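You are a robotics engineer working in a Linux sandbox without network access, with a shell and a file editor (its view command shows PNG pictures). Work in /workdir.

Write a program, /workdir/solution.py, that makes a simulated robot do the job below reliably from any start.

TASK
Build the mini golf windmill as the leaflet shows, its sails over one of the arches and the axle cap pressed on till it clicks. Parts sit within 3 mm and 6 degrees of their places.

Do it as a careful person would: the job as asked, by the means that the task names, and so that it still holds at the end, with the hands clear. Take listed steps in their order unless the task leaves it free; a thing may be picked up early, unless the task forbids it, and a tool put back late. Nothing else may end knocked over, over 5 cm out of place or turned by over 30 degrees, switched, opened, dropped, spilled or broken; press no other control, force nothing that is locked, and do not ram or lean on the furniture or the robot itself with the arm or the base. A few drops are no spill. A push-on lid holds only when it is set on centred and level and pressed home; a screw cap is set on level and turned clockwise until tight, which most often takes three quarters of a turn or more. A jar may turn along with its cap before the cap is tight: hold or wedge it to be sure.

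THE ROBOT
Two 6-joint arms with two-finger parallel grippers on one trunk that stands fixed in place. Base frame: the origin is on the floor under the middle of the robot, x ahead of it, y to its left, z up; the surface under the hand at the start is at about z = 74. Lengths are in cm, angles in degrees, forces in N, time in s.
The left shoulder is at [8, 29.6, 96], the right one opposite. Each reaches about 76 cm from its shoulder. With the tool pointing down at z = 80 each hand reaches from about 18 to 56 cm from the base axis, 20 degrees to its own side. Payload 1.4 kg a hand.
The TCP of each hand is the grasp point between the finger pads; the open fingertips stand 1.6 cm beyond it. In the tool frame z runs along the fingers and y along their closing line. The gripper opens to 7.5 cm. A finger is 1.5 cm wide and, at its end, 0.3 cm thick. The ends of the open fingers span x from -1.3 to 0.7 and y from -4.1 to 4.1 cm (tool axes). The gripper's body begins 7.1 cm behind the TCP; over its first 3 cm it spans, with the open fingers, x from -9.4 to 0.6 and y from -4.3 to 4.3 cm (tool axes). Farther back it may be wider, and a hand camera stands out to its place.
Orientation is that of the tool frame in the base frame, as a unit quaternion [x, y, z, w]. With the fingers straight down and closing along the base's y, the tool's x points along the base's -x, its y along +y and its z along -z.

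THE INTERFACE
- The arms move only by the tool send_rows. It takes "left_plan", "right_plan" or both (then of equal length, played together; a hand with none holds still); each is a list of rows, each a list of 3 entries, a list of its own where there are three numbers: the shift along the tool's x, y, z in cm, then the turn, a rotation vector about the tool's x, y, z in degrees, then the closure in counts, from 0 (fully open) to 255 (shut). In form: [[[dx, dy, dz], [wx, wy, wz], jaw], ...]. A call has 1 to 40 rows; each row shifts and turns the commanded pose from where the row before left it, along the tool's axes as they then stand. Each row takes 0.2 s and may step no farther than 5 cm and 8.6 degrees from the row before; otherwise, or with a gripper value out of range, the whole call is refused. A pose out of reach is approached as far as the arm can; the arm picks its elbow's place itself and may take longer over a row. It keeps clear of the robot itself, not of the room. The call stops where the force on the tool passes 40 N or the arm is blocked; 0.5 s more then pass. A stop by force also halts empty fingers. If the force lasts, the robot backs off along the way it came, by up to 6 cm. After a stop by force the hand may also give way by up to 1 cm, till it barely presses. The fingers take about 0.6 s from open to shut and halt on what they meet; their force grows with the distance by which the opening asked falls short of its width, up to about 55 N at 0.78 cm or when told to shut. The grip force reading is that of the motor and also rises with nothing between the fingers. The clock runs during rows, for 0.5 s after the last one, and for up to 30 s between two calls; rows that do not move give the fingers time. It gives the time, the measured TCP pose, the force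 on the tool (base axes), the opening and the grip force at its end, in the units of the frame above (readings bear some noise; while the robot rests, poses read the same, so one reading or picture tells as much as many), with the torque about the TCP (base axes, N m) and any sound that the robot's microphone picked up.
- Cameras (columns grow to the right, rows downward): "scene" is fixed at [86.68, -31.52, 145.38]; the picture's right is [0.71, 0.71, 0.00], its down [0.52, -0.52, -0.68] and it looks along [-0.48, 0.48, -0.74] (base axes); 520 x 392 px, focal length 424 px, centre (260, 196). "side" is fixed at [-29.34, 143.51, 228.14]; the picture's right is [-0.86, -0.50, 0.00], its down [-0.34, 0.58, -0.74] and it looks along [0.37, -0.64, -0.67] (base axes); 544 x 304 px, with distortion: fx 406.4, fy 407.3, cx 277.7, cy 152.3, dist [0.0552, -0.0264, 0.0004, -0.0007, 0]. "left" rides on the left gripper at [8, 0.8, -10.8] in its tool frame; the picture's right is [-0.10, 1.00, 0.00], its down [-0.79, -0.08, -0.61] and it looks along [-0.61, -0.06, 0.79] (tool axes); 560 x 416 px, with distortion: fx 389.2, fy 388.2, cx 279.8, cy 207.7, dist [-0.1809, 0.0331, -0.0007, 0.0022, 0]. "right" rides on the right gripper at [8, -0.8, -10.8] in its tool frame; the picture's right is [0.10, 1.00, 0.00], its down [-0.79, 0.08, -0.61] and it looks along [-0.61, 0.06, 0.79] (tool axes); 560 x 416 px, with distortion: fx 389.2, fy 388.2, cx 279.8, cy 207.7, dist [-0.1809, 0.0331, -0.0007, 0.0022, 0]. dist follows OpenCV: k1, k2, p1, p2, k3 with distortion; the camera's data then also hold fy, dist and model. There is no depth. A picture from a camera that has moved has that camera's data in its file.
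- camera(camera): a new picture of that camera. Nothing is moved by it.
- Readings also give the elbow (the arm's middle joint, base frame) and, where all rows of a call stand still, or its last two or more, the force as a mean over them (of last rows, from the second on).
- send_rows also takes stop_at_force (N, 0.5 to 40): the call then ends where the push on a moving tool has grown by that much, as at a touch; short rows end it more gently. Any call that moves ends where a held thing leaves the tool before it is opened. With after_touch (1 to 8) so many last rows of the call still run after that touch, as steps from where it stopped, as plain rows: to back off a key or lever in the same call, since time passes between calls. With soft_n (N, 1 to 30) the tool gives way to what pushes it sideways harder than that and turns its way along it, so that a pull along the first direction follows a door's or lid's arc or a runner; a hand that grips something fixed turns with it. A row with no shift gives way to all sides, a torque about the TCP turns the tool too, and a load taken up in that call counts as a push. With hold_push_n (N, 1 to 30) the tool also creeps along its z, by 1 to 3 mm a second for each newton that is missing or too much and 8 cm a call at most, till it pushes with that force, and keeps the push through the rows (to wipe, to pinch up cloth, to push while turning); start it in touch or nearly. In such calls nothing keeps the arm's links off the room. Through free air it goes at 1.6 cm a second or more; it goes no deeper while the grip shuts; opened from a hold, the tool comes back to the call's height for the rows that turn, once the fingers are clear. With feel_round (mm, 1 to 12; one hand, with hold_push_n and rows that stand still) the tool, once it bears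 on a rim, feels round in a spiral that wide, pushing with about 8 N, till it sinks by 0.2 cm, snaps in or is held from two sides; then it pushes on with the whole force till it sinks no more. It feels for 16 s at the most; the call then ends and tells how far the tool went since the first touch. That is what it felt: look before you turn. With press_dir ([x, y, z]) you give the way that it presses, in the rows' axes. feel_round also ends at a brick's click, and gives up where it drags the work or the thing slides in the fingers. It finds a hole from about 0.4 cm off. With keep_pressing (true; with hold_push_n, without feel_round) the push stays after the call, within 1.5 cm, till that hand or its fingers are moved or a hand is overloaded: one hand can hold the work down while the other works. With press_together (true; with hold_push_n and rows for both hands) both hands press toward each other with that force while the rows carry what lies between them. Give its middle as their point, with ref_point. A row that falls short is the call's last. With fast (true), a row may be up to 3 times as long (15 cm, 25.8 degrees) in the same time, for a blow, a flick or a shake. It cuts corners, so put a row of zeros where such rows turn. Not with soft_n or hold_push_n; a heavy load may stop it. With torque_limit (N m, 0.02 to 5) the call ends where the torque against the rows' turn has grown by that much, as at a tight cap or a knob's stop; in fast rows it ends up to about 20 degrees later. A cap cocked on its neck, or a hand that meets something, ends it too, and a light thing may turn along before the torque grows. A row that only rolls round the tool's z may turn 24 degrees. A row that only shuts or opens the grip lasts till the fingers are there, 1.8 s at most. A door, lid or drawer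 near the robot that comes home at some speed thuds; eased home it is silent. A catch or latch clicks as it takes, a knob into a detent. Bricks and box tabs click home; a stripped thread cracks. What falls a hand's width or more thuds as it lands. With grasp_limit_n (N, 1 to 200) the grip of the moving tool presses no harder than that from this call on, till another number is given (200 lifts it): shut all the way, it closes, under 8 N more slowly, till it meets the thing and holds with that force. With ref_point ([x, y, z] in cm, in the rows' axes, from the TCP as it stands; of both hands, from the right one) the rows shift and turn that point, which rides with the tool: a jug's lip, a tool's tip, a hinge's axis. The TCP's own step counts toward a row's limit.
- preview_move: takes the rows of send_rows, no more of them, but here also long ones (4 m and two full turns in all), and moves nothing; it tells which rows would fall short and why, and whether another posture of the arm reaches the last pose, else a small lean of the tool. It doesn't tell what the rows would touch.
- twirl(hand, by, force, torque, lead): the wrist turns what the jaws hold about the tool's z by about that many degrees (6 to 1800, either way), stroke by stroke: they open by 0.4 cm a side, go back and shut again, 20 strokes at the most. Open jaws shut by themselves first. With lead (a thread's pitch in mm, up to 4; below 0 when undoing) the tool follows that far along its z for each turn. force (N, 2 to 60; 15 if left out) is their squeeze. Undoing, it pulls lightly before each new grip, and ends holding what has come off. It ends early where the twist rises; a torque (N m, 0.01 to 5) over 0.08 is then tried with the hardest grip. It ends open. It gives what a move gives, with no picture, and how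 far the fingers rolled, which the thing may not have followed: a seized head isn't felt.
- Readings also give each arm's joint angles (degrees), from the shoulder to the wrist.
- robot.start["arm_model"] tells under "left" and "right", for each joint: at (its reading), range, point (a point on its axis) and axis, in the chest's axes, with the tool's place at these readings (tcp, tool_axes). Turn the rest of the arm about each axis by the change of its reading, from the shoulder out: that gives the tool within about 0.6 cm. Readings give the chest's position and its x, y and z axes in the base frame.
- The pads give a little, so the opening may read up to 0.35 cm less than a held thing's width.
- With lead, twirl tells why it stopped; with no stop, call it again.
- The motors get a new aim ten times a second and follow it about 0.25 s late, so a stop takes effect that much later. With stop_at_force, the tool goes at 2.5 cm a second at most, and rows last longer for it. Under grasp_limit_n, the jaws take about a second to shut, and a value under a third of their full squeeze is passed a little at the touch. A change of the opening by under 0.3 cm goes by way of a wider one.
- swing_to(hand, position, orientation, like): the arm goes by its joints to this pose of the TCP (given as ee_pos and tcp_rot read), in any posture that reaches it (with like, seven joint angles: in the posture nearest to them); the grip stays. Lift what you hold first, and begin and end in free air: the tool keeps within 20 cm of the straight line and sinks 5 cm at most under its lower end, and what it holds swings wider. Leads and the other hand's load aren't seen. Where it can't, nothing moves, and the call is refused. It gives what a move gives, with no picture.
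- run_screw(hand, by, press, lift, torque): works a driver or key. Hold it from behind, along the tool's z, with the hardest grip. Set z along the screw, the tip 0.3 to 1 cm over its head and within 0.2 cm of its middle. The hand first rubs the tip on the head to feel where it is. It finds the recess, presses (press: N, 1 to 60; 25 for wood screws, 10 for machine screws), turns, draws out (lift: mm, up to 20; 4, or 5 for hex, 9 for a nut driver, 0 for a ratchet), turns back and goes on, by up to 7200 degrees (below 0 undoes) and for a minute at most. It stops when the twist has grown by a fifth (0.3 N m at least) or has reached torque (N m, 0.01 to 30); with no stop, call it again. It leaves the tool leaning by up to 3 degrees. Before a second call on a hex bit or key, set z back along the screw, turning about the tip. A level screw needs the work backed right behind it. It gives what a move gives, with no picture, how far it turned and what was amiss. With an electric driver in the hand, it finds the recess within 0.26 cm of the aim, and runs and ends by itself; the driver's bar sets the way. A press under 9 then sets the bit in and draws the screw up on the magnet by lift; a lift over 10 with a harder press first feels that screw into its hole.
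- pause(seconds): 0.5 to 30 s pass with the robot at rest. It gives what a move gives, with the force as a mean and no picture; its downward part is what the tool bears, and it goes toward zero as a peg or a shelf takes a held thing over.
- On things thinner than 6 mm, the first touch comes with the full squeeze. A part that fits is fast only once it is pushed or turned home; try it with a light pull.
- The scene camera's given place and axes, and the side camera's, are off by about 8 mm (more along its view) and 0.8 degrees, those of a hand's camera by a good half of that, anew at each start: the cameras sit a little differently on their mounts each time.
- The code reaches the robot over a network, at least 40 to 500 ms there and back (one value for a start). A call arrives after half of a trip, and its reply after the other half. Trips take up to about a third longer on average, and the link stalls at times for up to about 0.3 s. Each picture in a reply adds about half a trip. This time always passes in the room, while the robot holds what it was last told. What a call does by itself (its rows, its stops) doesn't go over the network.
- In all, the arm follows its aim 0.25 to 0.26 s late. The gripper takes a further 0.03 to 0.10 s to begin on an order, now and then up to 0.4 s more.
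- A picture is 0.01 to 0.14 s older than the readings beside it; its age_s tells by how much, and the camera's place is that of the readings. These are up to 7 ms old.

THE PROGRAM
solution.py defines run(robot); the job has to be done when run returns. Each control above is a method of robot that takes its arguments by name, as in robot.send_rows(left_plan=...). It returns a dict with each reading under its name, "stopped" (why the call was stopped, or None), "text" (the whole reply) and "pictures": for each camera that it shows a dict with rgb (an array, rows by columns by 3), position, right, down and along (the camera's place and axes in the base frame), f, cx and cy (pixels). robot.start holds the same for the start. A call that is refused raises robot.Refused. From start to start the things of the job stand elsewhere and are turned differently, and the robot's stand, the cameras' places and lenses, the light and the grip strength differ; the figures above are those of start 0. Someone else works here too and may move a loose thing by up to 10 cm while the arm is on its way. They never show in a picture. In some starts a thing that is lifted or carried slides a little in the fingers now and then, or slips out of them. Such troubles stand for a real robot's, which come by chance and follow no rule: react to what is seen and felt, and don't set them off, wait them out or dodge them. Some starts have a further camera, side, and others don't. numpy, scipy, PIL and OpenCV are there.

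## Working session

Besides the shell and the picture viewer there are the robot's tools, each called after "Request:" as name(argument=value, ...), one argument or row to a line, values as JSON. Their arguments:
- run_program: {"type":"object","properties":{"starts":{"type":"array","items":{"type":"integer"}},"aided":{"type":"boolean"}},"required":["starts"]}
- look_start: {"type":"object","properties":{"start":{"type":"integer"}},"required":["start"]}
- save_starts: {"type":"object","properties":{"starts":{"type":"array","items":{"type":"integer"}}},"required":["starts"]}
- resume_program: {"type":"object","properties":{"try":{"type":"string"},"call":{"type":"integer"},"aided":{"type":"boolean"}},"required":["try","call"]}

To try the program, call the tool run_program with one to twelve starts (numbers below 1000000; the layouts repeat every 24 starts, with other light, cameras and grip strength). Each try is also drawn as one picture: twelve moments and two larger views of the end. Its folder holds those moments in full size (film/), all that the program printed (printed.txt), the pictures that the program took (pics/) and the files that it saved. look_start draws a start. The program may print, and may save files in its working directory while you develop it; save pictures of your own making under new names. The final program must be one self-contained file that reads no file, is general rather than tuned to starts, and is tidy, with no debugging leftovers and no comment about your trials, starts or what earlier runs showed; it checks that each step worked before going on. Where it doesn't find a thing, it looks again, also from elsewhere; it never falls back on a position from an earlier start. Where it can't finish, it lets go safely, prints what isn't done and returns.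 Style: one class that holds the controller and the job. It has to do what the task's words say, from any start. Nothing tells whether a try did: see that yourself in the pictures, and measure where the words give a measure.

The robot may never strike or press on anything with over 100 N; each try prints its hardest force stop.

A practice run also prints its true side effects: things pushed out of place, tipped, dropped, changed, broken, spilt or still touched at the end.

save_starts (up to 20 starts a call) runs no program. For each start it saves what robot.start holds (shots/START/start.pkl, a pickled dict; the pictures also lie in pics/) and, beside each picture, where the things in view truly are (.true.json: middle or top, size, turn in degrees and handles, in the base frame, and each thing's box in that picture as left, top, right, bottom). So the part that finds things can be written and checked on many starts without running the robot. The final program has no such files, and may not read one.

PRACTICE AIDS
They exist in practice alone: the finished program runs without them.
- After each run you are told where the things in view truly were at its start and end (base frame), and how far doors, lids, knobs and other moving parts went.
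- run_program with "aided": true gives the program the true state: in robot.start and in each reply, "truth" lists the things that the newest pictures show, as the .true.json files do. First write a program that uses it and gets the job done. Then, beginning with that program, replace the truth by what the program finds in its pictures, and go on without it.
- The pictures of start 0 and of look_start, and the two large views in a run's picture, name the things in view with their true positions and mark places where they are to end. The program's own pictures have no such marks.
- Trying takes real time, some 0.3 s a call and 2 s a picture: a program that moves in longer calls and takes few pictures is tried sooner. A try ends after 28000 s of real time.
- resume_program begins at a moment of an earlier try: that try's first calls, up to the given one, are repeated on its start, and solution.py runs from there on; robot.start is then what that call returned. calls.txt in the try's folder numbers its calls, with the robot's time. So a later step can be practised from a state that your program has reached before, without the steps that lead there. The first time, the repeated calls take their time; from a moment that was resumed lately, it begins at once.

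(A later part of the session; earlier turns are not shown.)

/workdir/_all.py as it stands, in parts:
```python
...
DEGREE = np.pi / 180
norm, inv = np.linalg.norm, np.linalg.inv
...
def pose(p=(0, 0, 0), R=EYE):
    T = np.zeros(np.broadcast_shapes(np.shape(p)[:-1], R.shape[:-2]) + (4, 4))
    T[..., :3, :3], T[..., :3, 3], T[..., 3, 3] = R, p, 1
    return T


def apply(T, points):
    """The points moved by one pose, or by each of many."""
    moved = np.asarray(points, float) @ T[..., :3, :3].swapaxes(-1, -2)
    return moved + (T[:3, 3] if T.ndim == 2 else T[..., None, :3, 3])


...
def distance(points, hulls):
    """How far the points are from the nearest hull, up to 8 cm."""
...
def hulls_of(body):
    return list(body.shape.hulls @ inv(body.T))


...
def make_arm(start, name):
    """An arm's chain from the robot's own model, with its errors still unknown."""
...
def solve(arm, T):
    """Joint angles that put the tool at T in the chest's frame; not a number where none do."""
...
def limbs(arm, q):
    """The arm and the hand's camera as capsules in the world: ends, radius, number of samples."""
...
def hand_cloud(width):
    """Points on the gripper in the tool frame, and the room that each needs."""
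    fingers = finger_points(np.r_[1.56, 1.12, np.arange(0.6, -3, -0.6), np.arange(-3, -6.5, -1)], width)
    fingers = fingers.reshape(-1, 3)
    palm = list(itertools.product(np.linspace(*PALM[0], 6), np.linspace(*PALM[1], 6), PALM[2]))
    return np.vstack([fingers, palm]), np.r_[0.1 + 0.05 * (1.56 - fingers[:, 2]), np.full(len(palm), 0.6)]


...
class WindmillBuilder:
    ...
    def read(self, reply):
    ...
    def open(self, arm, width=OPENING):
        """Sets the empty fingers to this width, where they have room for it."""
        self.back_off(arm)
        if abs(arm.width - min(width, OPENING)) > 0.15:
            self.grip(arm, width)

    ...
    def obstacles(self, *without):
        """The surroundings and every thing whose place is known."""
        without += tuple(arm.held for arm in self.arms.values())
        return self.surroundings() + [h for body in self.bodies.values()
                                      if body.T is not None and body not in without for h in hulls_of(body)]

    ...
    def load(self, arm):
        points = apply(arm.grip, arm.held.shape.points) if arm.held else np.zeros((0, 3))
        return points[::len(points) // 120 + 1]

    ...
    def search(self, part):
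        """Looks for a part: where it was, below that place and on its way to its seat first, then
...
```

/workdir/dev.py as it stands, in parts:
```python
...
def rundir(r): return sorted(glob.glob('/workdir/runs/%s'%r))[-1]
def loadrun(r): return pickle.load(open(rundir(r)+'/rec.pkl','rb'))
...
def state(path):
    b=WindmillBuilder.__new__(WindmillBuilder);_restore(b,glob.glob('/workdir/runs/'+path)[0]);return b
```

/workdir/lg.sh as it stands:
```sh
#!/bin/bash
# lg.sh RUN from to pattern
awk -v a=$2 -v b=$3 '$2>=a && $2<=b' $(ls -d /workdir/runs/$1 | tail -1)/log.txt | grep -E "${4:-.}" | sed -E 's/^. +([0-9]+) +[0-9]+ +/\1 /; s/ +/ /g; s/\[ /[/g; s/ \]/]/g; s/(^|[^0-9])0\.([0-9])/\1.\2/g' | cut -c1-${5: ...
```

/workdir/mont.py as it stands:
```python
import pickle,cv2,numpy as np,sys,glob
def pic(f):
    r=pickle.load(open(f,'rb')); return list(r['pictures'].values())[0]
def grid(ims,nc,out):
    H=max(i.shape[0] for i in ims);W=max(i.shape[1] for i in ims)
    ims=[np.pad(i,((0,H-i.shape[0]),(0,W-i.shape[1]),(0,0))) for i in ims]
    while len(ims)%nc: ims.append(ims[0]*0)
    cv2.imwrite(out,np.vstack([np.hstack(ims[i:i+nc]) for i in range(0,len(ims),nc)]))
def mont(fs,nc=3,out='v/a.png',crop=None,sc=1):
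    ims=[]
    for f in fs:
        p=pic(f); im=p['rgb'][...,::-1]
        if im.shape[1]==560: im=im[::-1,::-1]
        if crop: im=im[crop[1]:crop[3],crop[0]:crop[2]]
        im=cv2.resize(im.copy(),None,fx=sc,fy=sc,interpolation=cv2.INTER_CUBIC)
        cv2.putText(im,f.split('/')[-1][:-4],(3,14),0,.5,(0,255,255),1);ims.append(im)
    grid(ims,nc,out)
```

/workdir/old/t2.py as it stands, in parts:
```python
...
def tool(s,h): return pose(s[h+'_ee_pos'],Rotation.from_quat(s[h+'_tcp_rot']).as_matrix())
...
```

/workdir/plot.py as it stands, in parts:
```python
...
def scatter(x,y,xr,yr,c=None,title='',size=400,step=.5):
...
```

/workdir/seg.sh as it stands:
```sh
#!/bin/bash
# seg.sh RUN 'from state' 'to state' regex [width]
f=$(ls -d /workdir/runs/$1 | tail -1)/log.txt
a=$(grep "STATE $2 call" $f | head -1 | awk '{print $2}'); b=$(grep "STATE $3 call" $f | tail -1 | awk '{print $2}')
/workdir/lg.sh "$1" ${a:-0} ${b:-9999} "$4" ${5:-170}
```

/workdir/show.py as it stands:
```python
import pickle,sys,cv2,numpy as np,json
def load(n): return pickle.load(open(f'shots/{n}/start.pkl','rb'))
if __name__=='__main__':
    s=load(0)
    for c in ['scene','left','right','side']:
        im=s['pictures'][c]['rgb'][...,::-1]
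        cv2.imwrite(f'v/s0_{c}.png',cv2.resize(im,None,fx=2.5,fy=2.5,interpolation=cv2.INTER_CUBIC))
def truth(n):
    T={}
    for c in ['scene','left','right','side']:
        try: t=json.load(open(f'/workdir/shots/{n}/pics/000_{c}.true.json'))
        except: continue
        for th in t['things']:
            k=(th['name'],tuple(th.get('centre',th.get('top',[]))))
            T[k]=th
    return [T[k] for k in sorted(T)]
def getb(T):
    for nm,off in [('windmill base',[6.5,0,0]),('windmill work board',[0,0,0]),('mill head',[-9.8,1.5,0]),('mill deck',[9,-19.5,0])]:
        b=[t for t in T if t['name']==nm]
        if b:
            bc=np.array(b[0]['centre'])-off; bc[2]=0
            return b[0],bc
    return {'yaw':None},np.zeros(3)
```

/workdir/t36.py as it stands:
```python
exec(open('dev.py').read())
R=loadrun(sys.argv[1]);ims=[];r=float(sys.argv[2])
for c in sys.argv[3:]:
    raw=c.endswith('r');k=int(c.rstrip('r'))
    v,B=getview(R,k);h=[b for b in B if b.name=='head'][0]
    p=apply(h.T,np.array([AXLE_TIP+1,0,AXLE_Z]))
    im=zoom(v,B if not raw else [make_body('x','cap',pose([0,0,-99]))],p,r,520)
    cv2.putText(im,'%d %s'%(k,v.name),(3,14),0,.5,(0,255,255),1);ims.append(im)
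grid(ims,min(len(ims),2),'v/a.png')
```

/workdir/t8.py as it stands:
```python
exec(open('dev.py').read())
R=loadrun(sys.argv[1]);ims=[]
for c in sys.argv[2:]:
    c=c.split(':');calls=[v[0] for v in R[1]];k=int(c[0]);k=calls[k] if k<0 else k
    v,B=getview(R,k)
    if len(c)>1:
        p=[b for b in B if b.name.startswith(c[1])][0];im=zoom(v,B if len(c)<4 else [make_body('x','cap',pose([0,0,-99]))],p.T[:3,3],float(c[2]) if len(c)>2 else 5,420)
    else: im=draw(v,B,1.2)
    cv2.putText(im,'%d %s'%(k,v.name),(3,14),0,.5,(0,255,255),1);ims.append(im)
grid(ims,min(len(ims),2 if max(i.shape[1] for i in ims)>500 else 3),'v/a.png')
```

```bash
cd /workdir && for r in 035_start130 035_start135 035_start128 035_start141; do c=$(grep "RETRY sails" runs/$r/log.txt | head -1 | awk '{print $2}'); echo == $r; ./lg.sh $r $((c-9)) $c 'creep|measure|observer|look' 150; ./seg.sh $r 'sails' 'sails' observer | head -1; done
```

```text
== 035_start130
673 creep [.1 -.05 -.04 .01 -.13 .1] lag [.09 .14 .11 .01 -.41 .09] [-2.3 -.9 .6]
674 creep [.02 .01 0. .02 -.15 .26] lag [.07 .18 .13 -0. -.41 .22] [-1.7 -1.3 1.2]
677 look left .96 of 400 [0. -.01 -.01 .01 -.03 -0.] #676
677 look right .89 of 380 [-.03 .01 .02 -.05 .02 -.04] #677
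677 measure sails .92/515 .89/98 [-3.3 -.02 .04 -0. .1 -.16] slid [-.01 -.01 0. -.03 -.04 -.02] on [6.9 -.02 19.49] 
677 creep [.9 -.02 -.04 0. -.1 .16] lag [.06 .16 .13 -.02 -.39 .06] [-1.1 -1.9 1.8]
678 creep [.5 .07 .03 .1 -.14 .4] lag [.11 .25 .19 .05 -.42 .29] [-1.8 -1.7 1.7]
679 creep [.03 .09 .04 .1 -.01 .58] lag [.09 .29 .21 .06 -.31 .48] [-2.2 -2.1 1.2]
682 look left .85 of 428 [-.1 -.08 -.12 .04 -.16 -.26] #681
682 look right .88 of 381 [-.23 -.02 -.1 -.1 .07 .04] #682
682 measure sails .91/524 .86/91 [-3.2 -.02 -.39 .02 -2.29 -.31] slid [.02 -.02 -.1 -.03 -.34 .07] on [7.38 -.13 19.56] 
682 creep [-1.3 -.04 .55 -.02 2.29 .31] lag [.08 .28 .2 .09 -.39 .64] [-1.7 -2.4 .7]
659 observer left [-.19 .97 .18] side [-.01 .99 .11]
== 035_start135
738 creep [.03 -.06 .02 -0. .14 -.22] lag [.05 -.14 -.03 -.03 -.01 -.36] [-.5 -.9 -.1]
739 creep [-.02 .04 .04 .03 .16 -.06] lag [.02 -.08 0. .02 -.01 -.23] [-.2 .7 .9]
742 look left .97 of 389 [-0. -.01 -0. .01 .05 -.05] #741
742 look right .90 of 290 [-.03 .01 .01 -.05 .1 .14] #742
742 measure sails .90/376 .98/70 [-3.23 .07 -.04 -0. -.01 -.04] slid [0. .01 .01 -.01 .11 .01] on [6.74 .09 19.54] 
742 creep [.83 0. .04 0. .01 .04] lag [.02 -.07 0. .05 .02 -.08] [-.3 0. -.4]
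743 creep [.51 .22 .1 .08 -.08 .54] lag [.15 .15 .08 .15 -.1 .43] [-3. -2.5 -.8]
744 creep [.06 .14 .02 .01 -.18 .66] lag [.15 .16 .04 .16 -.28 .85] [-2.6 -2.2 .3]
747 look left .89 of 396 [-.08 -.11 -.1 .03 -.18 -.21] #746
747 look right .91 of 292 [-.14 -.02 -.06 -.05 .1 -.03] #747
747 measure sails .90/378 .99/63 [-3.06 -.07 -.28 -.08 -2.02 -.25] slid [.04 -.05 -.08 .18 -.34 .19] on [7.13 .05 19.6] 
747 creep [-1.44 .24 .44 .08 2.02 .25] lag [.13 .13 .04 .13 -.31 .7] [-2.6 -2.2 -.1]
715 observer left [-.17 .98 .14] side [-0. .89 -.45]
== 035_start128
680 creep [-.03 .02 .03 .17 .12 .84] lag [-.06 .01 .15 .13 -.02 .27] [.1 -.2 -2.4]
683 look left .95 of 355 [-0. -.01 .01 -.05 .02 -.05] #682
683 look right .85 of 255 [-.03 .02 -.03 -.14 .1 .08] #683
683 measure sails .88/389 .95/66 [-3.25 -.15 -.06 0. -.1 -.76] slid [.02 .01 -0. -0. -.05 -.01] on [6.81 -.11 19.45] 
683 creep [.86 .03 .07 -0. .1 .76] lag [-.06 .01 .13 .13 -.02 .27] [.6 0. -2.3]
684 creep [.5 .17 -.07 -.37 .2 .84] lag [.03 .19 .02 -.2 .09 .64] [-2.5 -2. -.7]
685 creep [.1 .11 -.06 -.12 .06 .63] lag [.06 .23 .01 -.12 .05 .81] [-2.1 -1.4 -.8]
686 creep [.01 .11 .06 .21 -.13 .32] lag [.07 .28 .12 .19 -.11 .53] [-3.5 -1.2 -.7]
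689 look left .85 of 385 [-.12 -.07 -.08 .01 -.08 -.24] #688
689 look right .86 of 260 [-.2 -.01 -.03 -.1 .03 -.06] #689
689 measure sails .89/397 .93/67 [-3.18 -.28 -.35 .12 -2.92 -.24] slid [-0. -.06 -.13 .22 -.2 .2] on [7.28 -.12 19.52] 
689 creep [-1.3 .08 .59 -.12 2.92 .24] lag [.06 .27 .11 .1 -.12 .47] [-1.9 -1.8 -.7]
646 observer left [-.19 .97 .15] side [-.03 .97 -.26]
== 035_start141
768 creep [.05 -.11 -.01 -0. .23 .33] lag [.12 .04 .02 .2 .04 .41] [.3 0. -1.1]
769 creep [-.01 .01 .03 .14 .04 .31] lag [.09 .09 .06 .33 -.13 .32] [-1.6 1.1 .7]
772 look left .95 of 372 [-0. -.01 0. 0. .01 -.06] #771
772 look right .89 of 266 [.01 .02 .01 -.06 .04 .04] #772
772 measure sails .90/418 .98/77 [-3.22 -.04 -.06 0. .04 -.41] slid [-0. .01 .02 -.02 -0. 0.] on [6.77 -.33 19.48] 
772 creep [.82 .01 .05 -0. -.04 .41] lag [.1 .1 .07 .27 -.13 .42] [1. 1.7 .4]
773 creep [.47 .17 .17 .2 -.35 .47] lag [.2 .28 .21 .49 -.46 .62] [-1.4 -2.6 -.5]
774 creep [.02 .11 .09 .06 -.32 .4] lag [.18 .31 .19 .45 -.46 .59] [-2.1 -2.9 .6]
777 look left .91 of 384 [-.11 -.08 -.1 .02 -.18 -.32] #776
777 look right .88 of 276 [-.22 -.01 -.07 -.09 .13 .11] #777
777 measure sails .90/417 .95/80 [-3.21 -0. -.44 .01 -2.94 -.29] slid [.06 -.04 -.13 .27 -.27 .22] on [7.2 -.47 19.52] 
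777 creep [-1.29 -.04 .66 -.01 2.94 .29] lag [.17 .3 .18 .61 -.46 .56] [-2.2 -1.5 .7]
749 observer left [-.18 .97 .16] side [-.02 1. -.06]
```

```bash
cd /workdir && ./seg.sh 033_start19 'sails' 'sails done' 'measure|RETRY' 230 | head -12; python3 - <<'E'
import pickle
R=pickle.load(open('/workdir/runs/033_start19/rec.pkl','rb'))[0]
for k,kw,r in R[::-1]:
    if isinstance(r,dict) and r.get('truth'):
        for t in r['truth']:
            if t['name'] in('mill head','sail cross','cork spacer','yellow axle cap'): print(t)
        break
E
python3 t36.py 035_start141 2.5 751r 759r 766r 776r; cp v/a.png v/b.png; python3 t36.py 035_start141 2.5 751 759 766 776
```

```text
907 measure sails .91/304 .95/64 [-5.11 .23 -.12 .01 .7 .28] slid [-.09 .01 -.01 -.14 -.38 .41] on [6.68 -.01 19.52] est-true [-.03 .02 -.01] true [-3.4 .3 21.4] tilt 89 yaw -120.0
915 measure sails .89/346 .96/63 [-3.81 .11 .12 -.01 -.45 -.42] slid [-0. .01 -.03 -.07 -.12 .01] on [6.71 -.03 19.5] est-true [-.01 -.03 0.] true [-2.1 .2 21.6] tilt 91 yaw -51.0
923 measure sails .89/353 .98/62 [-3.26 .03 .04 -.01 -.34 .01] slid [.01 -.02 .02 .02 -.04 .02] on [6.71 -.04 19.5] est-true [-.05 -.03 .03] true [-1.5 .1 21.5] tilt 90 yaw -72.0
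928 measure sails .90/352 .93/61 [-3. .04 -.07 -.05 -2.13 .45] slid [.04 -.01 -.09 .08 -.23 .06] on [7.11 -.06 19.53] est-true [-.24 -.1 -.17] true [-.6 .2 21.7] tilt 91 yaw -48.0
928 RETRY sails 3.0 [2.99 .14 2.17]
937 measure sails .90/350 .96/64 [-3.78 .11 .28 .03 1.39 -.11] slid [-.06 .01 .15 -.07 .34 -.12] on [6.75 -.01 19.49] est-true [-.03 0. -.02] true [-2. .2 21.8] tilt 89 yaw -167.0
942 measure sails .91/385 .98/93 [-3.8 .1 .25 .03 1.31 -.06] slid [.02 .01 -.03 -.04 -.01 .04] on [6.72 -.03 19.5] est-true [-.07 -.02 -.03] true [-2. .2 21.8] tilt 89 yaw -166.0
947 measure sails .90/384 .97/94 [-3.82 .09 .11 .04 1.47 -.1] slid [0. .04 -.06 -.08 -.12 -.07] on [6.74 -.08 19.49] est-true [-.08 -.09 .02] true [-2. .2 21.6] tilt 88 yaw -161.0
958 measure sails .91/390 .97/90 [-3.14 .12 .09 .01 .39 -.48] slid [-.01 -.04 .03 .05 -.05 .05] on [6.73 -.07 19.49] est-true [-0. -.03 -.01] true [-1.4 .2 21.6] tilt 89 yaw -142.0
969 measure sails .91/390 .99/89 [-3.2 .04 -.05 .01 .43 -.45] slid [.03 0. .01 .1 .09 .02] on [6.74 -.07 19.5] est-true [-.06 -.02 -.05] true [-1.4 .1 21.5] tilt 89 yaw -138.0
974 measure sails .92/379 .96/87 [-3.13 -.15 -.28 -.08 -2.1 -.65] slid [.01 -.04 -.11 .1 -.35 .11] on [7.24 -.21 19.56] est-true [-.23 -.14 -.1] true [-.6 -.1 21.5] tilt 90 yaw -100.0
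974 RETRY sails 3.0 [3.12 .45 2.2]
{'name': 'mill head', 'centre': [48.4, -6.1, 95.3], 'size': [5.0, 7.6, 9.6], 'yaw': -89.0, 'tilt': 90, 'foot_top_z': [91.5, 99.1]}
{'name': 'cork spacer', 'centre': [47.4, -6.1, 95.4], 'size': [2.4, 2.4, 1.6], 'yaw': -89.0, 'tilt': 90, 'foot_top_z': [94.1, 96.8]}
{'name': 'sail cross', 'centre': [45.6, -6.1, 95.4], 'size': [15.0, 15.0, 1.8], 'yaw': -89.0, 'tilt': 90, 'foot_top_z': [84.8, 106.0]}
{'name': 'yellow axle cap', 'centre': [43.9, -6.1, 95.5], 'size': [2.8, 2.8, 1.3], 'yaw': 91.0, 'tilt': 90, 'foot_top_z': [93.6, 97.5]}
```

View /workdir/v/a.png

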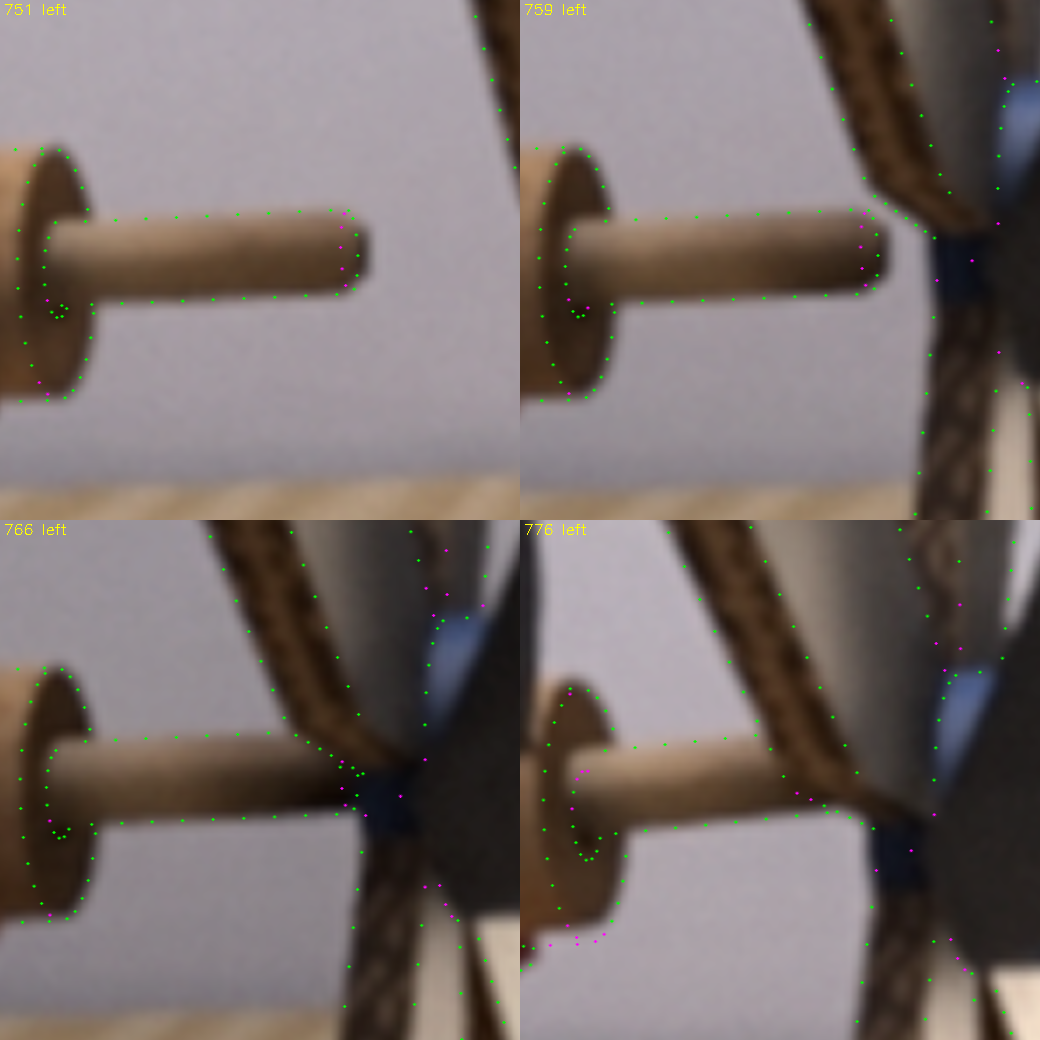

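```bash
cd /workdir && cat > t38.py <<'E'
exec(open('dev.py').read())
import re
rows=[]
for d in sorted(glob.glob('runs/03[125]*'))+sorted(glob.glob('runs/02[689]*')):
    L=[l for l in open(d+'/log.txt').read().split('\n') if re.search(' measure | creep |RETRY',l)]
    for i,l in enumerate(L[:-6]):
        m=re.search(r'measure (spacer|sails|cap)',l)
        if not m or 'creep' not in L[i+1] or 'creep' not in L[i+2]: continue
        gate={'spacer':4.6,'sails':3,'cap':1}[m.group(1)]
        f=lambda s:np.array(re.search(r'\[(.*?)\]',s).group(1).split(),float)
        g,c0,c1=f(l),f(L[i+1]),f(L[i+2])
        if not(abs(g[0]+gate+.25)<.15 and .7<c0[0]<1): continue
        k=i+1
        while 'measure' not in L[k]: k+=1
        fail='RETRY' in L[k+1]
        fr=(-g[0]-gate)/max(c0[0]-c1[0],.01)
        at=c0+(c1-c0)*min(1,fr*1.3)
        rows.append((m.group(1),fail,at[1],at[2]))
for n in ('spacer','sails','cap'):
    for fail in (0,1):
        print(n,fail,' '.join('%d,%d'%(100*r[2],100*r[3]) for r in rows if r[0]==n and r[1]==fail))
E
python3 t38.py
```

```text
spacer 0 0,-4 -6,2 5,3 -4,5 -2,0 -1,1 2,-6 7,0 -2,-7 6,-3 1,-9 -1,-10 3,0 4,1 0,-1 3,-6 0,-10 -2,3 0,-5 -6,2 12,0 -1,0 -1,0 9,1 16,0 -1,-4 -1,-9
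spacer 1 -6,-2 -8,9 -20,31 -7,3 2,1 -2,8
sails 0 6,-1 7,-10 1,-17 7,1 16,5 12,-1 5,0 0,-1 11,3 6,0 5,7 0,-17 7,-10 -6,-20 16,17 16,4 6,-4 8,-1 3,-11 3,0 1,-4 5,-11 6,-12 5,-1 9,6 7,-13 -8,-15 8,1
sails 1 0,1 15,-5 10,-2 11,2 6,0 6,2 16,6 20,9 14,14 -2,2 11,2 5,-4 19,15 8,4 10,5 4,-3
cap 0 10,-9 4,-16 -8,-34 -4,-3 -1,-5 -6,14 7,-1 -3,6 -2,-7 4,2 3,4 -3,6 -3,-1 3,0 4,1 -2,-8 0,-4 4,8 -4,-4 -15,-5 15,-7 14,0 7,2 10,-4 4,-14 -9,-15 2,-1 -9,-7
cap 1 -10,21 19,8 5,18 -12,42 3,-18 6,-15
```

```bash
cd /workdir && cat t10.py; cat plot.py | head -30; ./lg.sh 035_start135 726 746 'send' 150; python3 - <<'E'
import pickle
R=pickle.load(open('/workdir/runs/035_start135/rec.pkl','rb'))[0]
for i in range(726,746):
    k,kw,r=R[i]
    if k=='send_rows': print(i,r['right_joint angles'])
E
```

```text
exec(open('dev.py').read())
R=loadrun(sys.argv[1])[0];side=sys.argv[2];arm=make_arm(R[0][2],side)
cmd=None;q0=None
for i,(k,kw,r) in enumerate(R):
    if isinstance(r,str):continue
    if k=='swing_to' and kw['hand']==side: cmd=inv(arm.chest)@pose(kw['position'],Rotation.from_quat(kw['orientation']).as_matrix())
    if k=='send_rows':
        for row in kw.get(side+'_plan',[]): cmd=cmd@pose(row[0],rot(np.radians(row[1])))
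    if int(sys.argv[3])<=i<=int(sys.argv[4]):
        if side+'_ee_pos' in r: T=pose(r[side+'_ee_pos'],Rotation.from_quat(r[side+'_tcp_rot']).as_matrix())
        elif side in r.get('pictures',{}): T=camera_pose(r['pictures'][side])@inv(arm.told_mount)
        else: continue
        q=solve(arm,inv(arm.chest)@T)/DEGREE
        if q0 is None:q0=q;print(q0)
        print(i,k[:4],r.get('t'),solve(arm,cmd)/DEGREE-q0,q-q0)
import numpy as np,cv2
from mont import grid
def scatter(x,y,xr,yr,c=None,title='',size=400,step=.5):
    im=np.full((size,size,3),255,np.uint8);f=lambda a,b:(int((a-xr[0])/(xr[1]-xr[0])*size),int((yr[1]-b)/(yr[1]-yr[0])*size))
    for g in np.arange(-20,20)*step:
        k=(0,0,0) if g==0 else (220,220,220);cv2.line(im,f(g,yr[0]),f(g,yr[1]),k);cv2.line(im,f(xr[0],g),f(xr[1],g),k)
    P=[(255,0,0),(0,0,255),(0,160,0),(200,0,200),(0,160,200),(160,160,0),(80,80,80),(0,0,120)]
    for i,(a,b) in enumerate(zip(x,y)):
        if np.isfinite(a+b): cv2.circle(im,f(a,b),1,P[int(c[i])%8 if c is not None else 0],-1)
    cv2.putText(im,title,(3,14),0,.5,(0,0,0),1);return im
726 send right 1 lag [0. .21 -.14 1.24 .57 .9] F [-1.3 -3.3 -.5] w 2.72 None
730 send right 1 lag [.06 .28 -.27 .38 .7 .63] F [-2.6 -2.3 -1.9] w 2.72 None
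731 send right 1 lag [-.03 .17 -.21 .17 .47 .44] F [-2.1 -2.4 -.4] w 2.72 None
732 send right 1 lag [0. .21 .05 -.05 .36 .22] F [-2.2 -1.7 -.6] w 2.72 None
733 send right 1 lag [-.11 .19 -.01 -.23 .19 .14] F [-.9 -1.8 -.9] w 2.72 None
734 send right 1 lag [-.14 .08 .1 -.27 .16 .1] F [-2.1 -2.2 -.9] w 2.72 None
738 send right 1 lag [-.14 .09 -.04 .08 .19 .16] F [-.5 -.9 -.1] w 2.72 None
739 send right 1 lag [-.06 .02 -.05 .14 .13 .16] F [-.2 .7 .9] w 2.72 None
743 send right 1 lag [-.13 .08 -.1 -.5 -.47 -.46] F [-3. -2.5 -.8] w 2.72 None
744 send right 1 lag [-.18 -.11 .47 -1.46 -.79 -1.03] F [-2.6 -2.2 .3] w 2.72 None
726 [47.7, 1.0, 0.0, 131.2, -8.8, 139.0, 10.7]
730 [47.6, 1.3, 0.0, 131.0, -8.0, 139.0, 10.9]
731 [47.4, 1.5, 0.0, 130.8, -8.0, 139.0, 10.9]
732 [47.2, 1.6, 0.0, 130.4, -8.0, 139.0, 10.9]
733 [47.1, 1.8, 0.0, 130.4, -8.0, 139.0, 10.9]
734 [47.1, 2.1, 0.0, 130.1, -8.0, 139.0, 10.9]
738 [47.0, 2.1, 0.0, 130.1, -8.0, 139.0, 10.9]
739 [46.9, 2.0, 0.0, 130.1, -8.0, 139.0, 10.9]
743 [46.3, 2.5, 0.0, 129.7, -8.1, 138.9, 10.8]
744 [45.9, 3.2, 0.0, 128.8, -8.2, 138.7, 10.5]
```

```bash
cd /workdir && cat > t39.py <<'E'
exec(open('dev.py').read())
import re
from plot import *
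ims=[]
for d in sys.argv[1:]:
    d,side=d.split(':')
    R=loadrun(d)[0];arm=make_arm(R[0][2],side)
    L=open(rundir(d)+'/log.txt').read().split('\n')
    f=lambda s:np.array(re.search(r'\[(.*?)\]',s).group(1).split(),float)
    def q(i):
        while not(isinstance(R[i][2],dict) and side+'_ee_pos' in R[i][2]): i-=1
        r=R[i][2];return solve(arm,inv(arm.chest)@pose(r[side+'_ee_pos'],Rotation.from_quat(r[side+'_tcp_rot']).as_matrix()))/DEGREE
    D=[]
    for l in L:
        w=l.split()
        if len(w)>5 and w[3]=='send' and w[4]==side and int(w[5])<=2:
            c=int(w[1]);D.append(np.r_[f(l),q(c)-q(c-1),c])
    D=np.array(D)
    for j in range(6): ims.append(scatter(D[:,6+j],D[:,j],(-1.5,1.5),(-1.5,1.5),D[:,12]//130,'%s j%d'%(d[4:],j),size=230))
grid(ims,6,'v/a.png')
E
python3 t39.py 035_start135:right 035_start141:right 035_start128:right 035_start128:left
```

```text
(no output)
```

View /workdir/v/a.png

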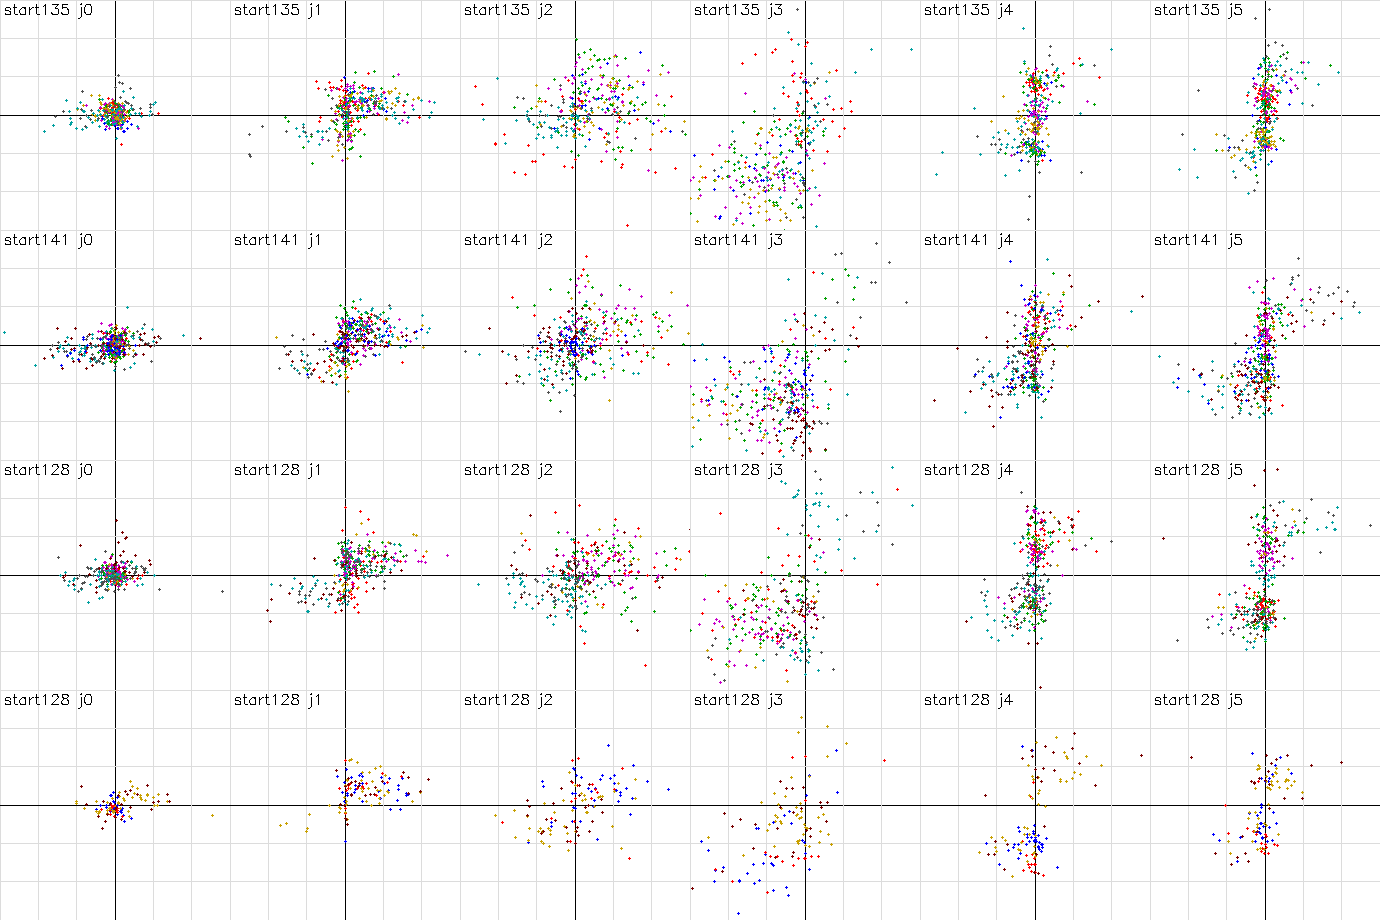

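```bash
cd /workdir && ./seg.sh 035_start127 'sails' 'sails done' 'measure|sits|STRAI|TROUBLE|FOUND|RETRY|BARRED|creep|send.*w [13]\.' 130 | sed -n '18,58p'
```

```text
708 creep [.06 -0. -.17 -.46 .41 -.09] lag [.09 .25 -.09 -.25 -.05 .37] [-2.4 -1.6 -.2]
714 measure sails .84/489 .92/87 [-2.52 .16 .14 -.05 -2.36 -.31] slid [-.01 0. -.01 -.12 -.11 -.03] on [6.84 .02 19.57] 
714 creep [.72 -.13 -.04 .05 2.36 .31] lag [-.01 .18 -.2 -.41 .11 .38] [-1.6 -2.2 -.4]
715 creep [.43 -.13 -.09 .34 1.94 .1] lag [-0. .13 -.27 -.08 .65 .29] [-2.1 -1.4 -.7]
716 creep [.21 -.11 .12 .34 1.78 .1] lag [.07 .11 -.1 -.1 .52 .27] [-2.4 -2.3 .8]
717 creep [.03 -.03 .09 .33 1.77 .09] lag [.11 .16 -.1 -.07 .49 .24] [-3.3 -1.5 .5]
720 measure sails .86/488 .89/84 [-1.82 .13 .11 -.02 -.97 -.51] slid [-.02 0. .01 0. .08 -.03] on [6.86 .01 19.56] 
721 send right 2 lag [-.06 .18 -.24 .77 -.29 .28] F [-2. -1.2 -.6] w 3.95 None
721 creep [-1.69 -.16 .75 -.01 .09 -.01] lag [.01 .05 -.25 -.16 .57 .16] [-2. -1.2 -.6]
722 send right 1 lag [.05 -.31 -.09 .28 .08 .35] F [3.5 1.9 -1.9] w 3.95 None
722 creep [-1.3 -.09 .9 .3 -.31 -.21] lag [-.03 .04 .22 .41 -.11 -.09] [3.5 1.9 -1.9]
723 send right 1 lag [-.04 -.2 .18 .13 .39 .4] F [2.7 2. -1.1] w 3.95 None
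723 creep [-1. -.28 .42 -.23 .17 -.51] lag [-.05 -.18 .02 .26 -.01 -.49] [2.7 2. -1.1]
724 send right 1 lag [.1 -.14 .12 .45 .84 .45] F [1.7 1.9 -1.1] w 3.95 None
724 creep [-.77 -.19 .12 -.57 .42 -.5] lag [-.11 -.23 -.07 0. .14 -.8] [1.7 1.9 -1.1]
725 send right 1 lag [.12 -.13 .25 .27 .78 .35] F [2.8 2.5 -2.] w 3.95 None
725 creep [-.51 -.07 .01 -.46 .29 -.12] lag [-.14 -.23 -.11 -.06 .12 -.7] [2.8 2.5 -2.]
726 send right 1 lag [.01 -.13 .2 .34 .7 .26] F [2.9 2.5 -1.6] w 3.95 None
726 creep [-.16 -.08 0. -.38 .22 -.06] lag [-.09 -.28 -.11 -.16 .15 -.71] [2.9 2.5 -1.6]
727 send right 1 lag [.09 -.3 .39 .36 .81 .31] F [3.2 1.1 -.1] w 3.95 None
727 creep [-.16 -.07 0. -.38 .22 -.06] lag [-.19 -.32 -.1 -.17 .16 -.75] [3.2 1.1 -.1]
728 send right 1 lag [.17 -.27 .28 .39 .94 .28] F [2. 2.3 -.9] w 3.95 None
728 creep [-.06 .02 .05 -.39 .15 -.07] lag [-.19 -.27 -.05 -.17 .09 -.79] [2. 2.3 -.9]
729 send right 2 lag [-.06 -.26 .16 .24 .4 .19] F [1.1 -.2 -1.] w 1.56 None
729 creep [2.59 .05 .1 -.2 .08 .23] lag [-.05 -.22 .04 .02 .01 -.48] [1.1 -.2 -1.]
730 send right 2 lag [-.14 .3 -.23 .35 -.38 .03] F [-2.5 -1.4 -.1] w 1.56 None
730 creep [2.08 .3 -.19 -.48 .49 .89] lag [.09 .04 -.21 -.2 .37 .21] [-2.5 -1.4 -.1]
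731 send right 2 lag [-.03 .35 -.56 .65 -.61 -.33] F [-3.4 -2.4 .6] w 1.56 None
731 creep [1.58 .38 -.04 -.58 .32 .8] lag [.11 .23 -.14 -.52 .44 .61] [-3.4 -2.4 .6]
732 send right 1 lag [-.07 .43 -.18 .3 -.66 -.61] F [-3.6 -2.2 .3] w 1.56 None
732 creep [1.12 .12 -.23 -.7 .3 .39] lag [.05 .12 -.35 -.86 .54 .68] [-3.6 -2.2 .3]
733 send right 1 lag [-.14 .25 -.39 .68 -.63 -.7] F [-3. -1.7 0.] w 1.56 None
733 creep [.86 .03 .03 -.48 .13 .13] lag [.09 .08 -.19 -.94 .53 .59] [-3. -1.7 0.]
734 send right 1 lag [-.1 .2 -.11 .68 -.76 -.5] F [-2.5 -2.2 1.3] w 1.56 None
734 creep [.46 .01 -.13 -.24 .28 .17] lag [-.01 .07 -.35 -.87 .72 .71] [-2.5 -2.2 1.3]
735 send right 1 lag [-.28 .17 -.26 .75 -.94 -.48] F [-3.6 -1.2 1.] w 1.56 None
735 creep [.27 -.03 .02 -.08 .18 .16] lag [.1 .03 -.26 -.75 .67 .71] [-3.6 -1.2 1.]
736 send right 1 lag [-.27 .11 -.24 .79 -.92 -.48] F [-4.2 -1.4 1.7] w 1.56 None
736 creep [-.02 -.02 .05 -.08 .18 .15] lag [.08 .02 -.23 -.74 .66 .7] [-4.2 -1.4 1.7]
737 send right 4 lag [.23 -.31 -.04 .52 .84 .54] F [2.5 1.6 -1.2] w 1.56 None
743 sits sails .97/494 [1.09 .67 6.7] 
```

```bash
cd /workdir && ./seg.sh 035_start132 'head done' 'zz' 'plan|confirm|gripped|SOUND|TROUBLE|FOUND|end |MEET|measure' 170 | head -40
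```

```text
542 plan spacer left 1.98 = .97 + .60 best .64 .45 [0. 0. .06] [-.34 0. -.94]
542 plan spacer right 2.28 = 1.37 + .51 best 1.37 .43 [0. 0. .06] [-.34 0. -.94]
544 send right 18 lag [.02 -.16 -.34 .76 .64 .8] F [0. 0. -1.8] w 7.45 None
545 send left 2 lag [-.06 .15 -.27 .32 .15 .35] F [1.5 -1.7 .7] w 4.48 None
547 send left 32 lag [.03 .26 -.19 -.43 .46 -.66] F [-.2 .7 .9] w 4.48 None
549 confirm spacer 1.00/17 [-16.84 8.13 .85] 
550 send left 2 lag [.06 .24 .12 -.63 .49 -.38] F [.6 1.5 1.7] w 4.48 None
551 send left 2 lag [.12 .13 .21 -.8 .74 -.57] F [.4 0. .5] w 4.48 None
552 send left 2 lag [.07 .39 -.11 -.55 .65 -.35] F [.5 1.3 1.4] w 4.48 None
553 send left 2 lag [-.02 .39 -.08 -.54 .65 -.32] F [.5 -.4 1.9] w 4.48 None
554 send left 2 lag [0. .33 -.13 -.44 .64 -.41] F [-.8 .9 1.7] w 4.48 None
555 send left 1 lag [-0. .36 -0. -.42 .61 -.4] F [0. .7 1.2] w 4.48 None
557 confirm spacer .00/0 [-16.84 8.13 .85] 
558 send left 1 lag [-.06 .35 -.16 -.42 .64 -.39] F [.6 .9 1.] w 4.48 None
559 send left 1 lag [-.12 .48 -.01 -.56 .62 -.48] F [.7 .9 2.6] w 4.48 None
560 send left 1 lag [-.28 .44 .15 -.99 .65 -.7] F [3.1 1.3 9.7] w 4.48 None
561 send left 1 lag [-.38 .61 .22 -1.33 .76 -.72] F [5.7 3.5 13.5] w 4.48 None
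562 send left 1 lag [-.4 .4 .46 -1.81 .79 -.85] F [7.1 5.4 16.2] w 4.48 None
563 send left 2 lag [-.34 .32 .38 -1.91 .55 -.63] F [6.1 2.7 13.3] w 2.2 None
563 gripped 2.2 14.6 [-.07 -.09 .02 .58 -.22 -.28]
564 send left 9 lag [.07 -.03 -.2 .86 -.25 .58] F [-.6 -.5 -2.1] w 2.2 None
564 end spacer [.56]
566 SOUND heard: thud
566 SOUND stopped in row 23 (left hand): the held thing left the tool; the commanded pose is now the measured one
566 send left 25 lag [-5.26 4.35 -1.65 -10.6 -10.09 2.02] F [.1 -2.6 -1.] w .0 stopped in row 23 (left hand): the held thing left the tool; the commanded pose is now the 
566 TROUBLE a move was stopped: stopped in row 23 (left hand): the held thing left the tool; the commanded pose is now the measured one
569 send left 2 lag [.05 -.04 .01 .04 -.01 -.07] F [.1 -.3 .2] w 7.5 None
571 send left 23 lag [.09 .15 -.55 .99 .83 -.75] F [.6 -1.8 -1.] w 7.5 None
575 send left 5 lag [-.3 -.1 .06 -1.19 -.91 -.7] F [.7 .6 1.1] w 7.5 None
579 send left 26 lag [-.15 -.29 0. .42 -.7 .83] F [-.9 1.5 -1.7] w 7.5 None
581 FOUND spacer [-3.17 10.52 1.7] [-.04 1. .02] False 
581 plan spacer left inf = inf + inf best inf .45 [0. 0. .29] [0. 0. -1.]
581 plan spacer right inf = inf + inf best inf .43 [0. 0. .29] [0. 0. -1.]
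581 TROUBLE no hand can take the spacer to its place
584 send left 24 lag [-0. .37 -.35 -.52 .39 -.97] F [-2.7 1.1 -.7] w 7.5 None
588 send left 10 lag [-.15 .07 .27 -.79 -.76 .76] F [1.4 .3 1.2] w 7.5 None
592 send left 17 lag [.11 -.06 -.06 .59 .47 1.11] F [-.5 -.1 -.8] w 7.5 None
596 send left 28 lag [-.19 -.1 .09 .44 .24 -1.25] F [-.4 -.6 -1.] w 7.5 None
600 send left 14 lag [0. -.06 .11 .5 -.46 .9] F [2.1 -.8 0.] w 7.5 None
604 send left 10 lag [-.04 -.01 .15 -.55 .63 .81] F [-.4 -1.3 .6] w 7.5 None
```

```bash
cd /workdir && ./lg.sh 035_start132 546 563 'look|creep|travel' 150; python3 t8.py 035_start132 549 557; python3 - <<'E'
import cv2
im=cv2.imread('/workdir/v/a.png');cv2.imwrite('/workdir/v/a.png',cv2.resize(im,None,fx=.75,fy=.75,interpolation=cv2.INTER_AREA))
E
grep -h "gripped 2\.[0-4]" runs/03*/log.txt | awk '{printf "%s ", $5}'; python3 -c "
exec(open('dev.py').read())
print([t for t in truth(12) if 'spacer' in t['name'] or 'base' in t['name']])"
```

```text
546 travel left 1.8 3 32 [-22.37 25.48 133.38 40.32 13.55 -34.85] [-14.43 8.73 4.56]
549 look left .98 of 293 [.08 .06 .04 .22 -.01 .1] #549
549 creep [-1.76 -.64 -2.4 -.42 -.04 .62] lag [.06 -.14 -.02 -.25 .15 .54] [.5 .5 .8]
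550 creep [-1.33 -.45 -1.92 -.37 -.13 .63] lag [.05 -.18 -.14 -.4 -.04 .57] [.6 1.5 1.7]
551 creep [-.99 -.38 -1.4 -.44 -.12 .77] lag [.07 -.26 -.11 -.63 -.1 .87] [.4 0. .5]
552 creep [-.68 -.22 -1.01 -.16 .12 .34] lag [.11 -.25 -.12 -.55 .04 .58] [.5 1.3 1.4]
553 creep [-.44 -.12 -.59 -.16 .13 .23] lag [.07 -.26 -.12 -.55 .06 .47] [.5 -.4 1.9]
554 creep [-.12 -.04 -.16 -.12 .15 .34] lag [.09 -.26 -.08 -.51 .08 .57] [-.8 .9 1.7]
555 creep [-.11 .06 -.01 -.02 .31 .33] lag [-.02 -.21 -.09 -.41 .23 .55] [0. .7 1.2]
557 look left .96 of 40 [.05 -0. -.02 .07 .04 .09] #557
557 creep [-.57 -.04 -.52 -.05 .29 .26] lag [-.04 -.19 -.08 -.4 .23 .55] [.1 .9 1.9]
558 creep [-.23 -.13 -.38 -.15 .14 .16] lag [.08 -.28 -.08 -.51 .09 .49] [.6 .9 1.]
559 creep [-.21 -.02 -.23 -.03 .3 .27] lag [-.03 -.24 -.15 -.4 .22 .5] [.7 .9 2.6]
560 creep [-.03 -.07 -.11 -.1 .04 .29] lag [-.02 -.32 -.21 -.47 -.03 .56] [3.1 1.3 9.7]
561 creep [-.01 -.07 -.1 -.21 .03 .31] lag [-.04 -.37 -.3 -.59 -.06 .51] [5.7 3.5 13.5]
562 creep [.08 -.07 -.04 -.36 -.32 .48] lag [.01 -.42 -.34 -.76 -.44 .62] [7.1 5.4 16.2]
2.32 2.29 2.21 2.3 2.24 2.3 2.21 2.2 2.31 2.31 2.33 2.31 2.3 2.34 2.3 2.19 2.3 2.32 2.32 2.31 2.33 2.2 2.2 2.2 2.22 [{'name': 'cork spacer', 'centre': [17.2, 17.1, 74.8], 'size': [2.4, 2.4, 1.6], 'yaw': 174.0, 'tilt': 0, 'foot_top_z': [74.0, 75.6], 'box': [371, 232, 384, 246]}, {'name': 'windmill base', 'centre': [40.5, 9.0, 75.5], 'size': [19.0, 14.0, 1.8], 'yaw': -90.0, 'tilt': 0, 'foot_top_z': [74.6, 76.4], 'box': [240, 187, 307, 232]}]
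```

View /workdir/v/a.png

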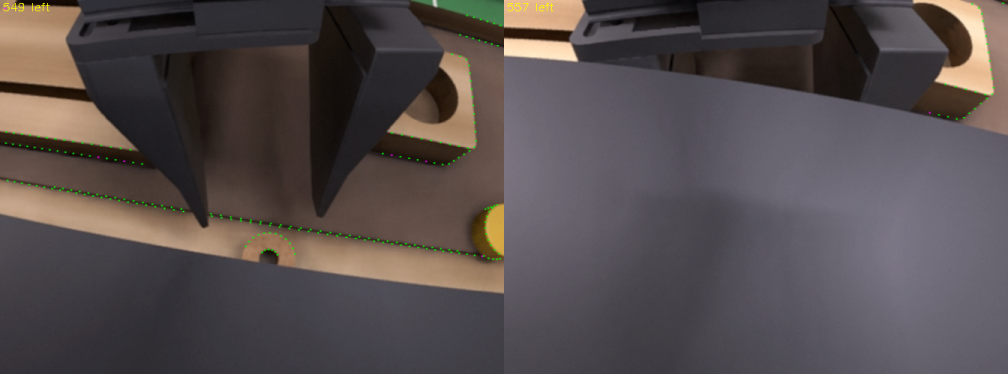

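```bash
cd /workdir && python3 - <<'E'
exec(open('dev.py').read())
R=loadrun('035_start132')[0]
for i in range(557,565):
    r=R[i][2]
    if 'left_torque' in r: print(i,r['left_ee_pos'],r['left_wrist_force'],r['left_torque'])
b=state('035_start132/state_trouble_566.pkl');a=b.arms['left'];a.held=None
for i in (559,560,562):
    b.read(R[i][2])
    hand,needs=hand_cloud(4.48);P=apply(a.tool,hand)
    cam=apply(a.tool@a.mount,np.array([[0,0,0.],[0,0,-1.2]]))
    print(a.tool[:3,3],a.tool[:3,2],'cam',cam[0]-a.tool[:3,3],distance(cam,hulls_of(b.stand)),'hand-stand',distance(P,hulls_of(b.stand)).min(),'hand-board',distance(P,hulls_of(b.board)).min(),P[:,2].min(),[ (round(distance(np.linspace(l[0],l[1],10),b.obstacles()).min()-l[2],1)) for l in limbs(a,a.q)])
    for o in b.bodies.values(): print(o.name[:9],'%.1f'%distance(P,hulls_of(o)).min(),end=' ')
    print()
E
```

```text
558 [17.38, 17.31, 76.68] [0.6, 0.9, 1.0] [0.04, 0.01, -0.04]
559 [17.36, 17.2, 76.53] [0.7, 0.9, 2.6] [0.01, -0.02, -0.02]
560 [17.18, 17.25, 76.41] [3.1, 1.3, 9.7] [0.27, -0.1, -0.18]
561 [17.16, 17.25, 76.4] [5.7, 3.5, 13.5] [0.27, -0.12, -0.21]
562 [17.08, 17.25, 76.35] [7.1, 5.4, 16.2] [-0.13, -0.35, 0.13]
563 [16.94, 17.21, 76.38] [6.1, 2.7, 13.3] [0.17, -0.18, -0.08]
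564 [19.84, 16.75, 79.46] [-0.6, -0.5, -2.1] [-0.04, -0.02, 0.06]
[-16.48   8.17   1.87] [-0.36 -0.1  -0.93] cam [-3.67  0.2  13.01] [3.02 4.18] hand-stand 0.7872842115491068 hand-board 0.30127534295198355 0.5592135155350975 [np.float64(3.5), np.float64(3.5), np.float64(2.5), np.float64(1.4), np.float64(1.6), np.float64(3.3), np.float64(2.6), np.float64(2.3)]
stand 0.8 board 0.3 base 4.2 first pla 8.0 second pl 5.5 first arc 8.0 second ar 6.4 deck 5.0 tube 8.0 head 8.0 spacer 7.9 sails 8.0 cap 7.4 
[-16.66   8.22   1.75] [-0.36 -0.1  -0.93] cam [-3.61  0.19 13.03] [2.91 4.07] hand-stand 0.6273907240031669 hand-board 0.25964135407178013 0.4390727565094197 [np.float64(3.5), np.float64(3.5), np.float64(2.4), np.float64(1.3), np.float64(1.8), np.float64(3.4), np.float64(2.4), np.float64(2.2)]
stand 0.6 board 0.3 base 4.3 first pla 8.0 second pl 5.6 first arc 8.0 second ar 6.6 deck 5.2 tube 8.0 head 8.0 spacer 8.0 sails 8.0 cap 7.4 
[-16.76   8.22   1.68] [-0.37 -0.09 -0.92] cam [-3.53  0.14 13.05] [2.87 4.03] hand-stand 0.5663707722305382 hand-board 0.31339297418726986 0.36700290461007445 [np.float64(3.5), np.float64(3.5), np.float64(2.3), np.float64(1.1), np.float64(1.9), np.float64(3.3), np.float64(2.4), np.float64(2.2)]
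stand 0.6 board 0.3 base 4.4 first pla 8.0 second pl 5.6 first arc 8.0 second ar 6.6 deck 5.4 tube 8.0 head 8.0 spacer 8.0 sails 8.0 cap 7.3 
```

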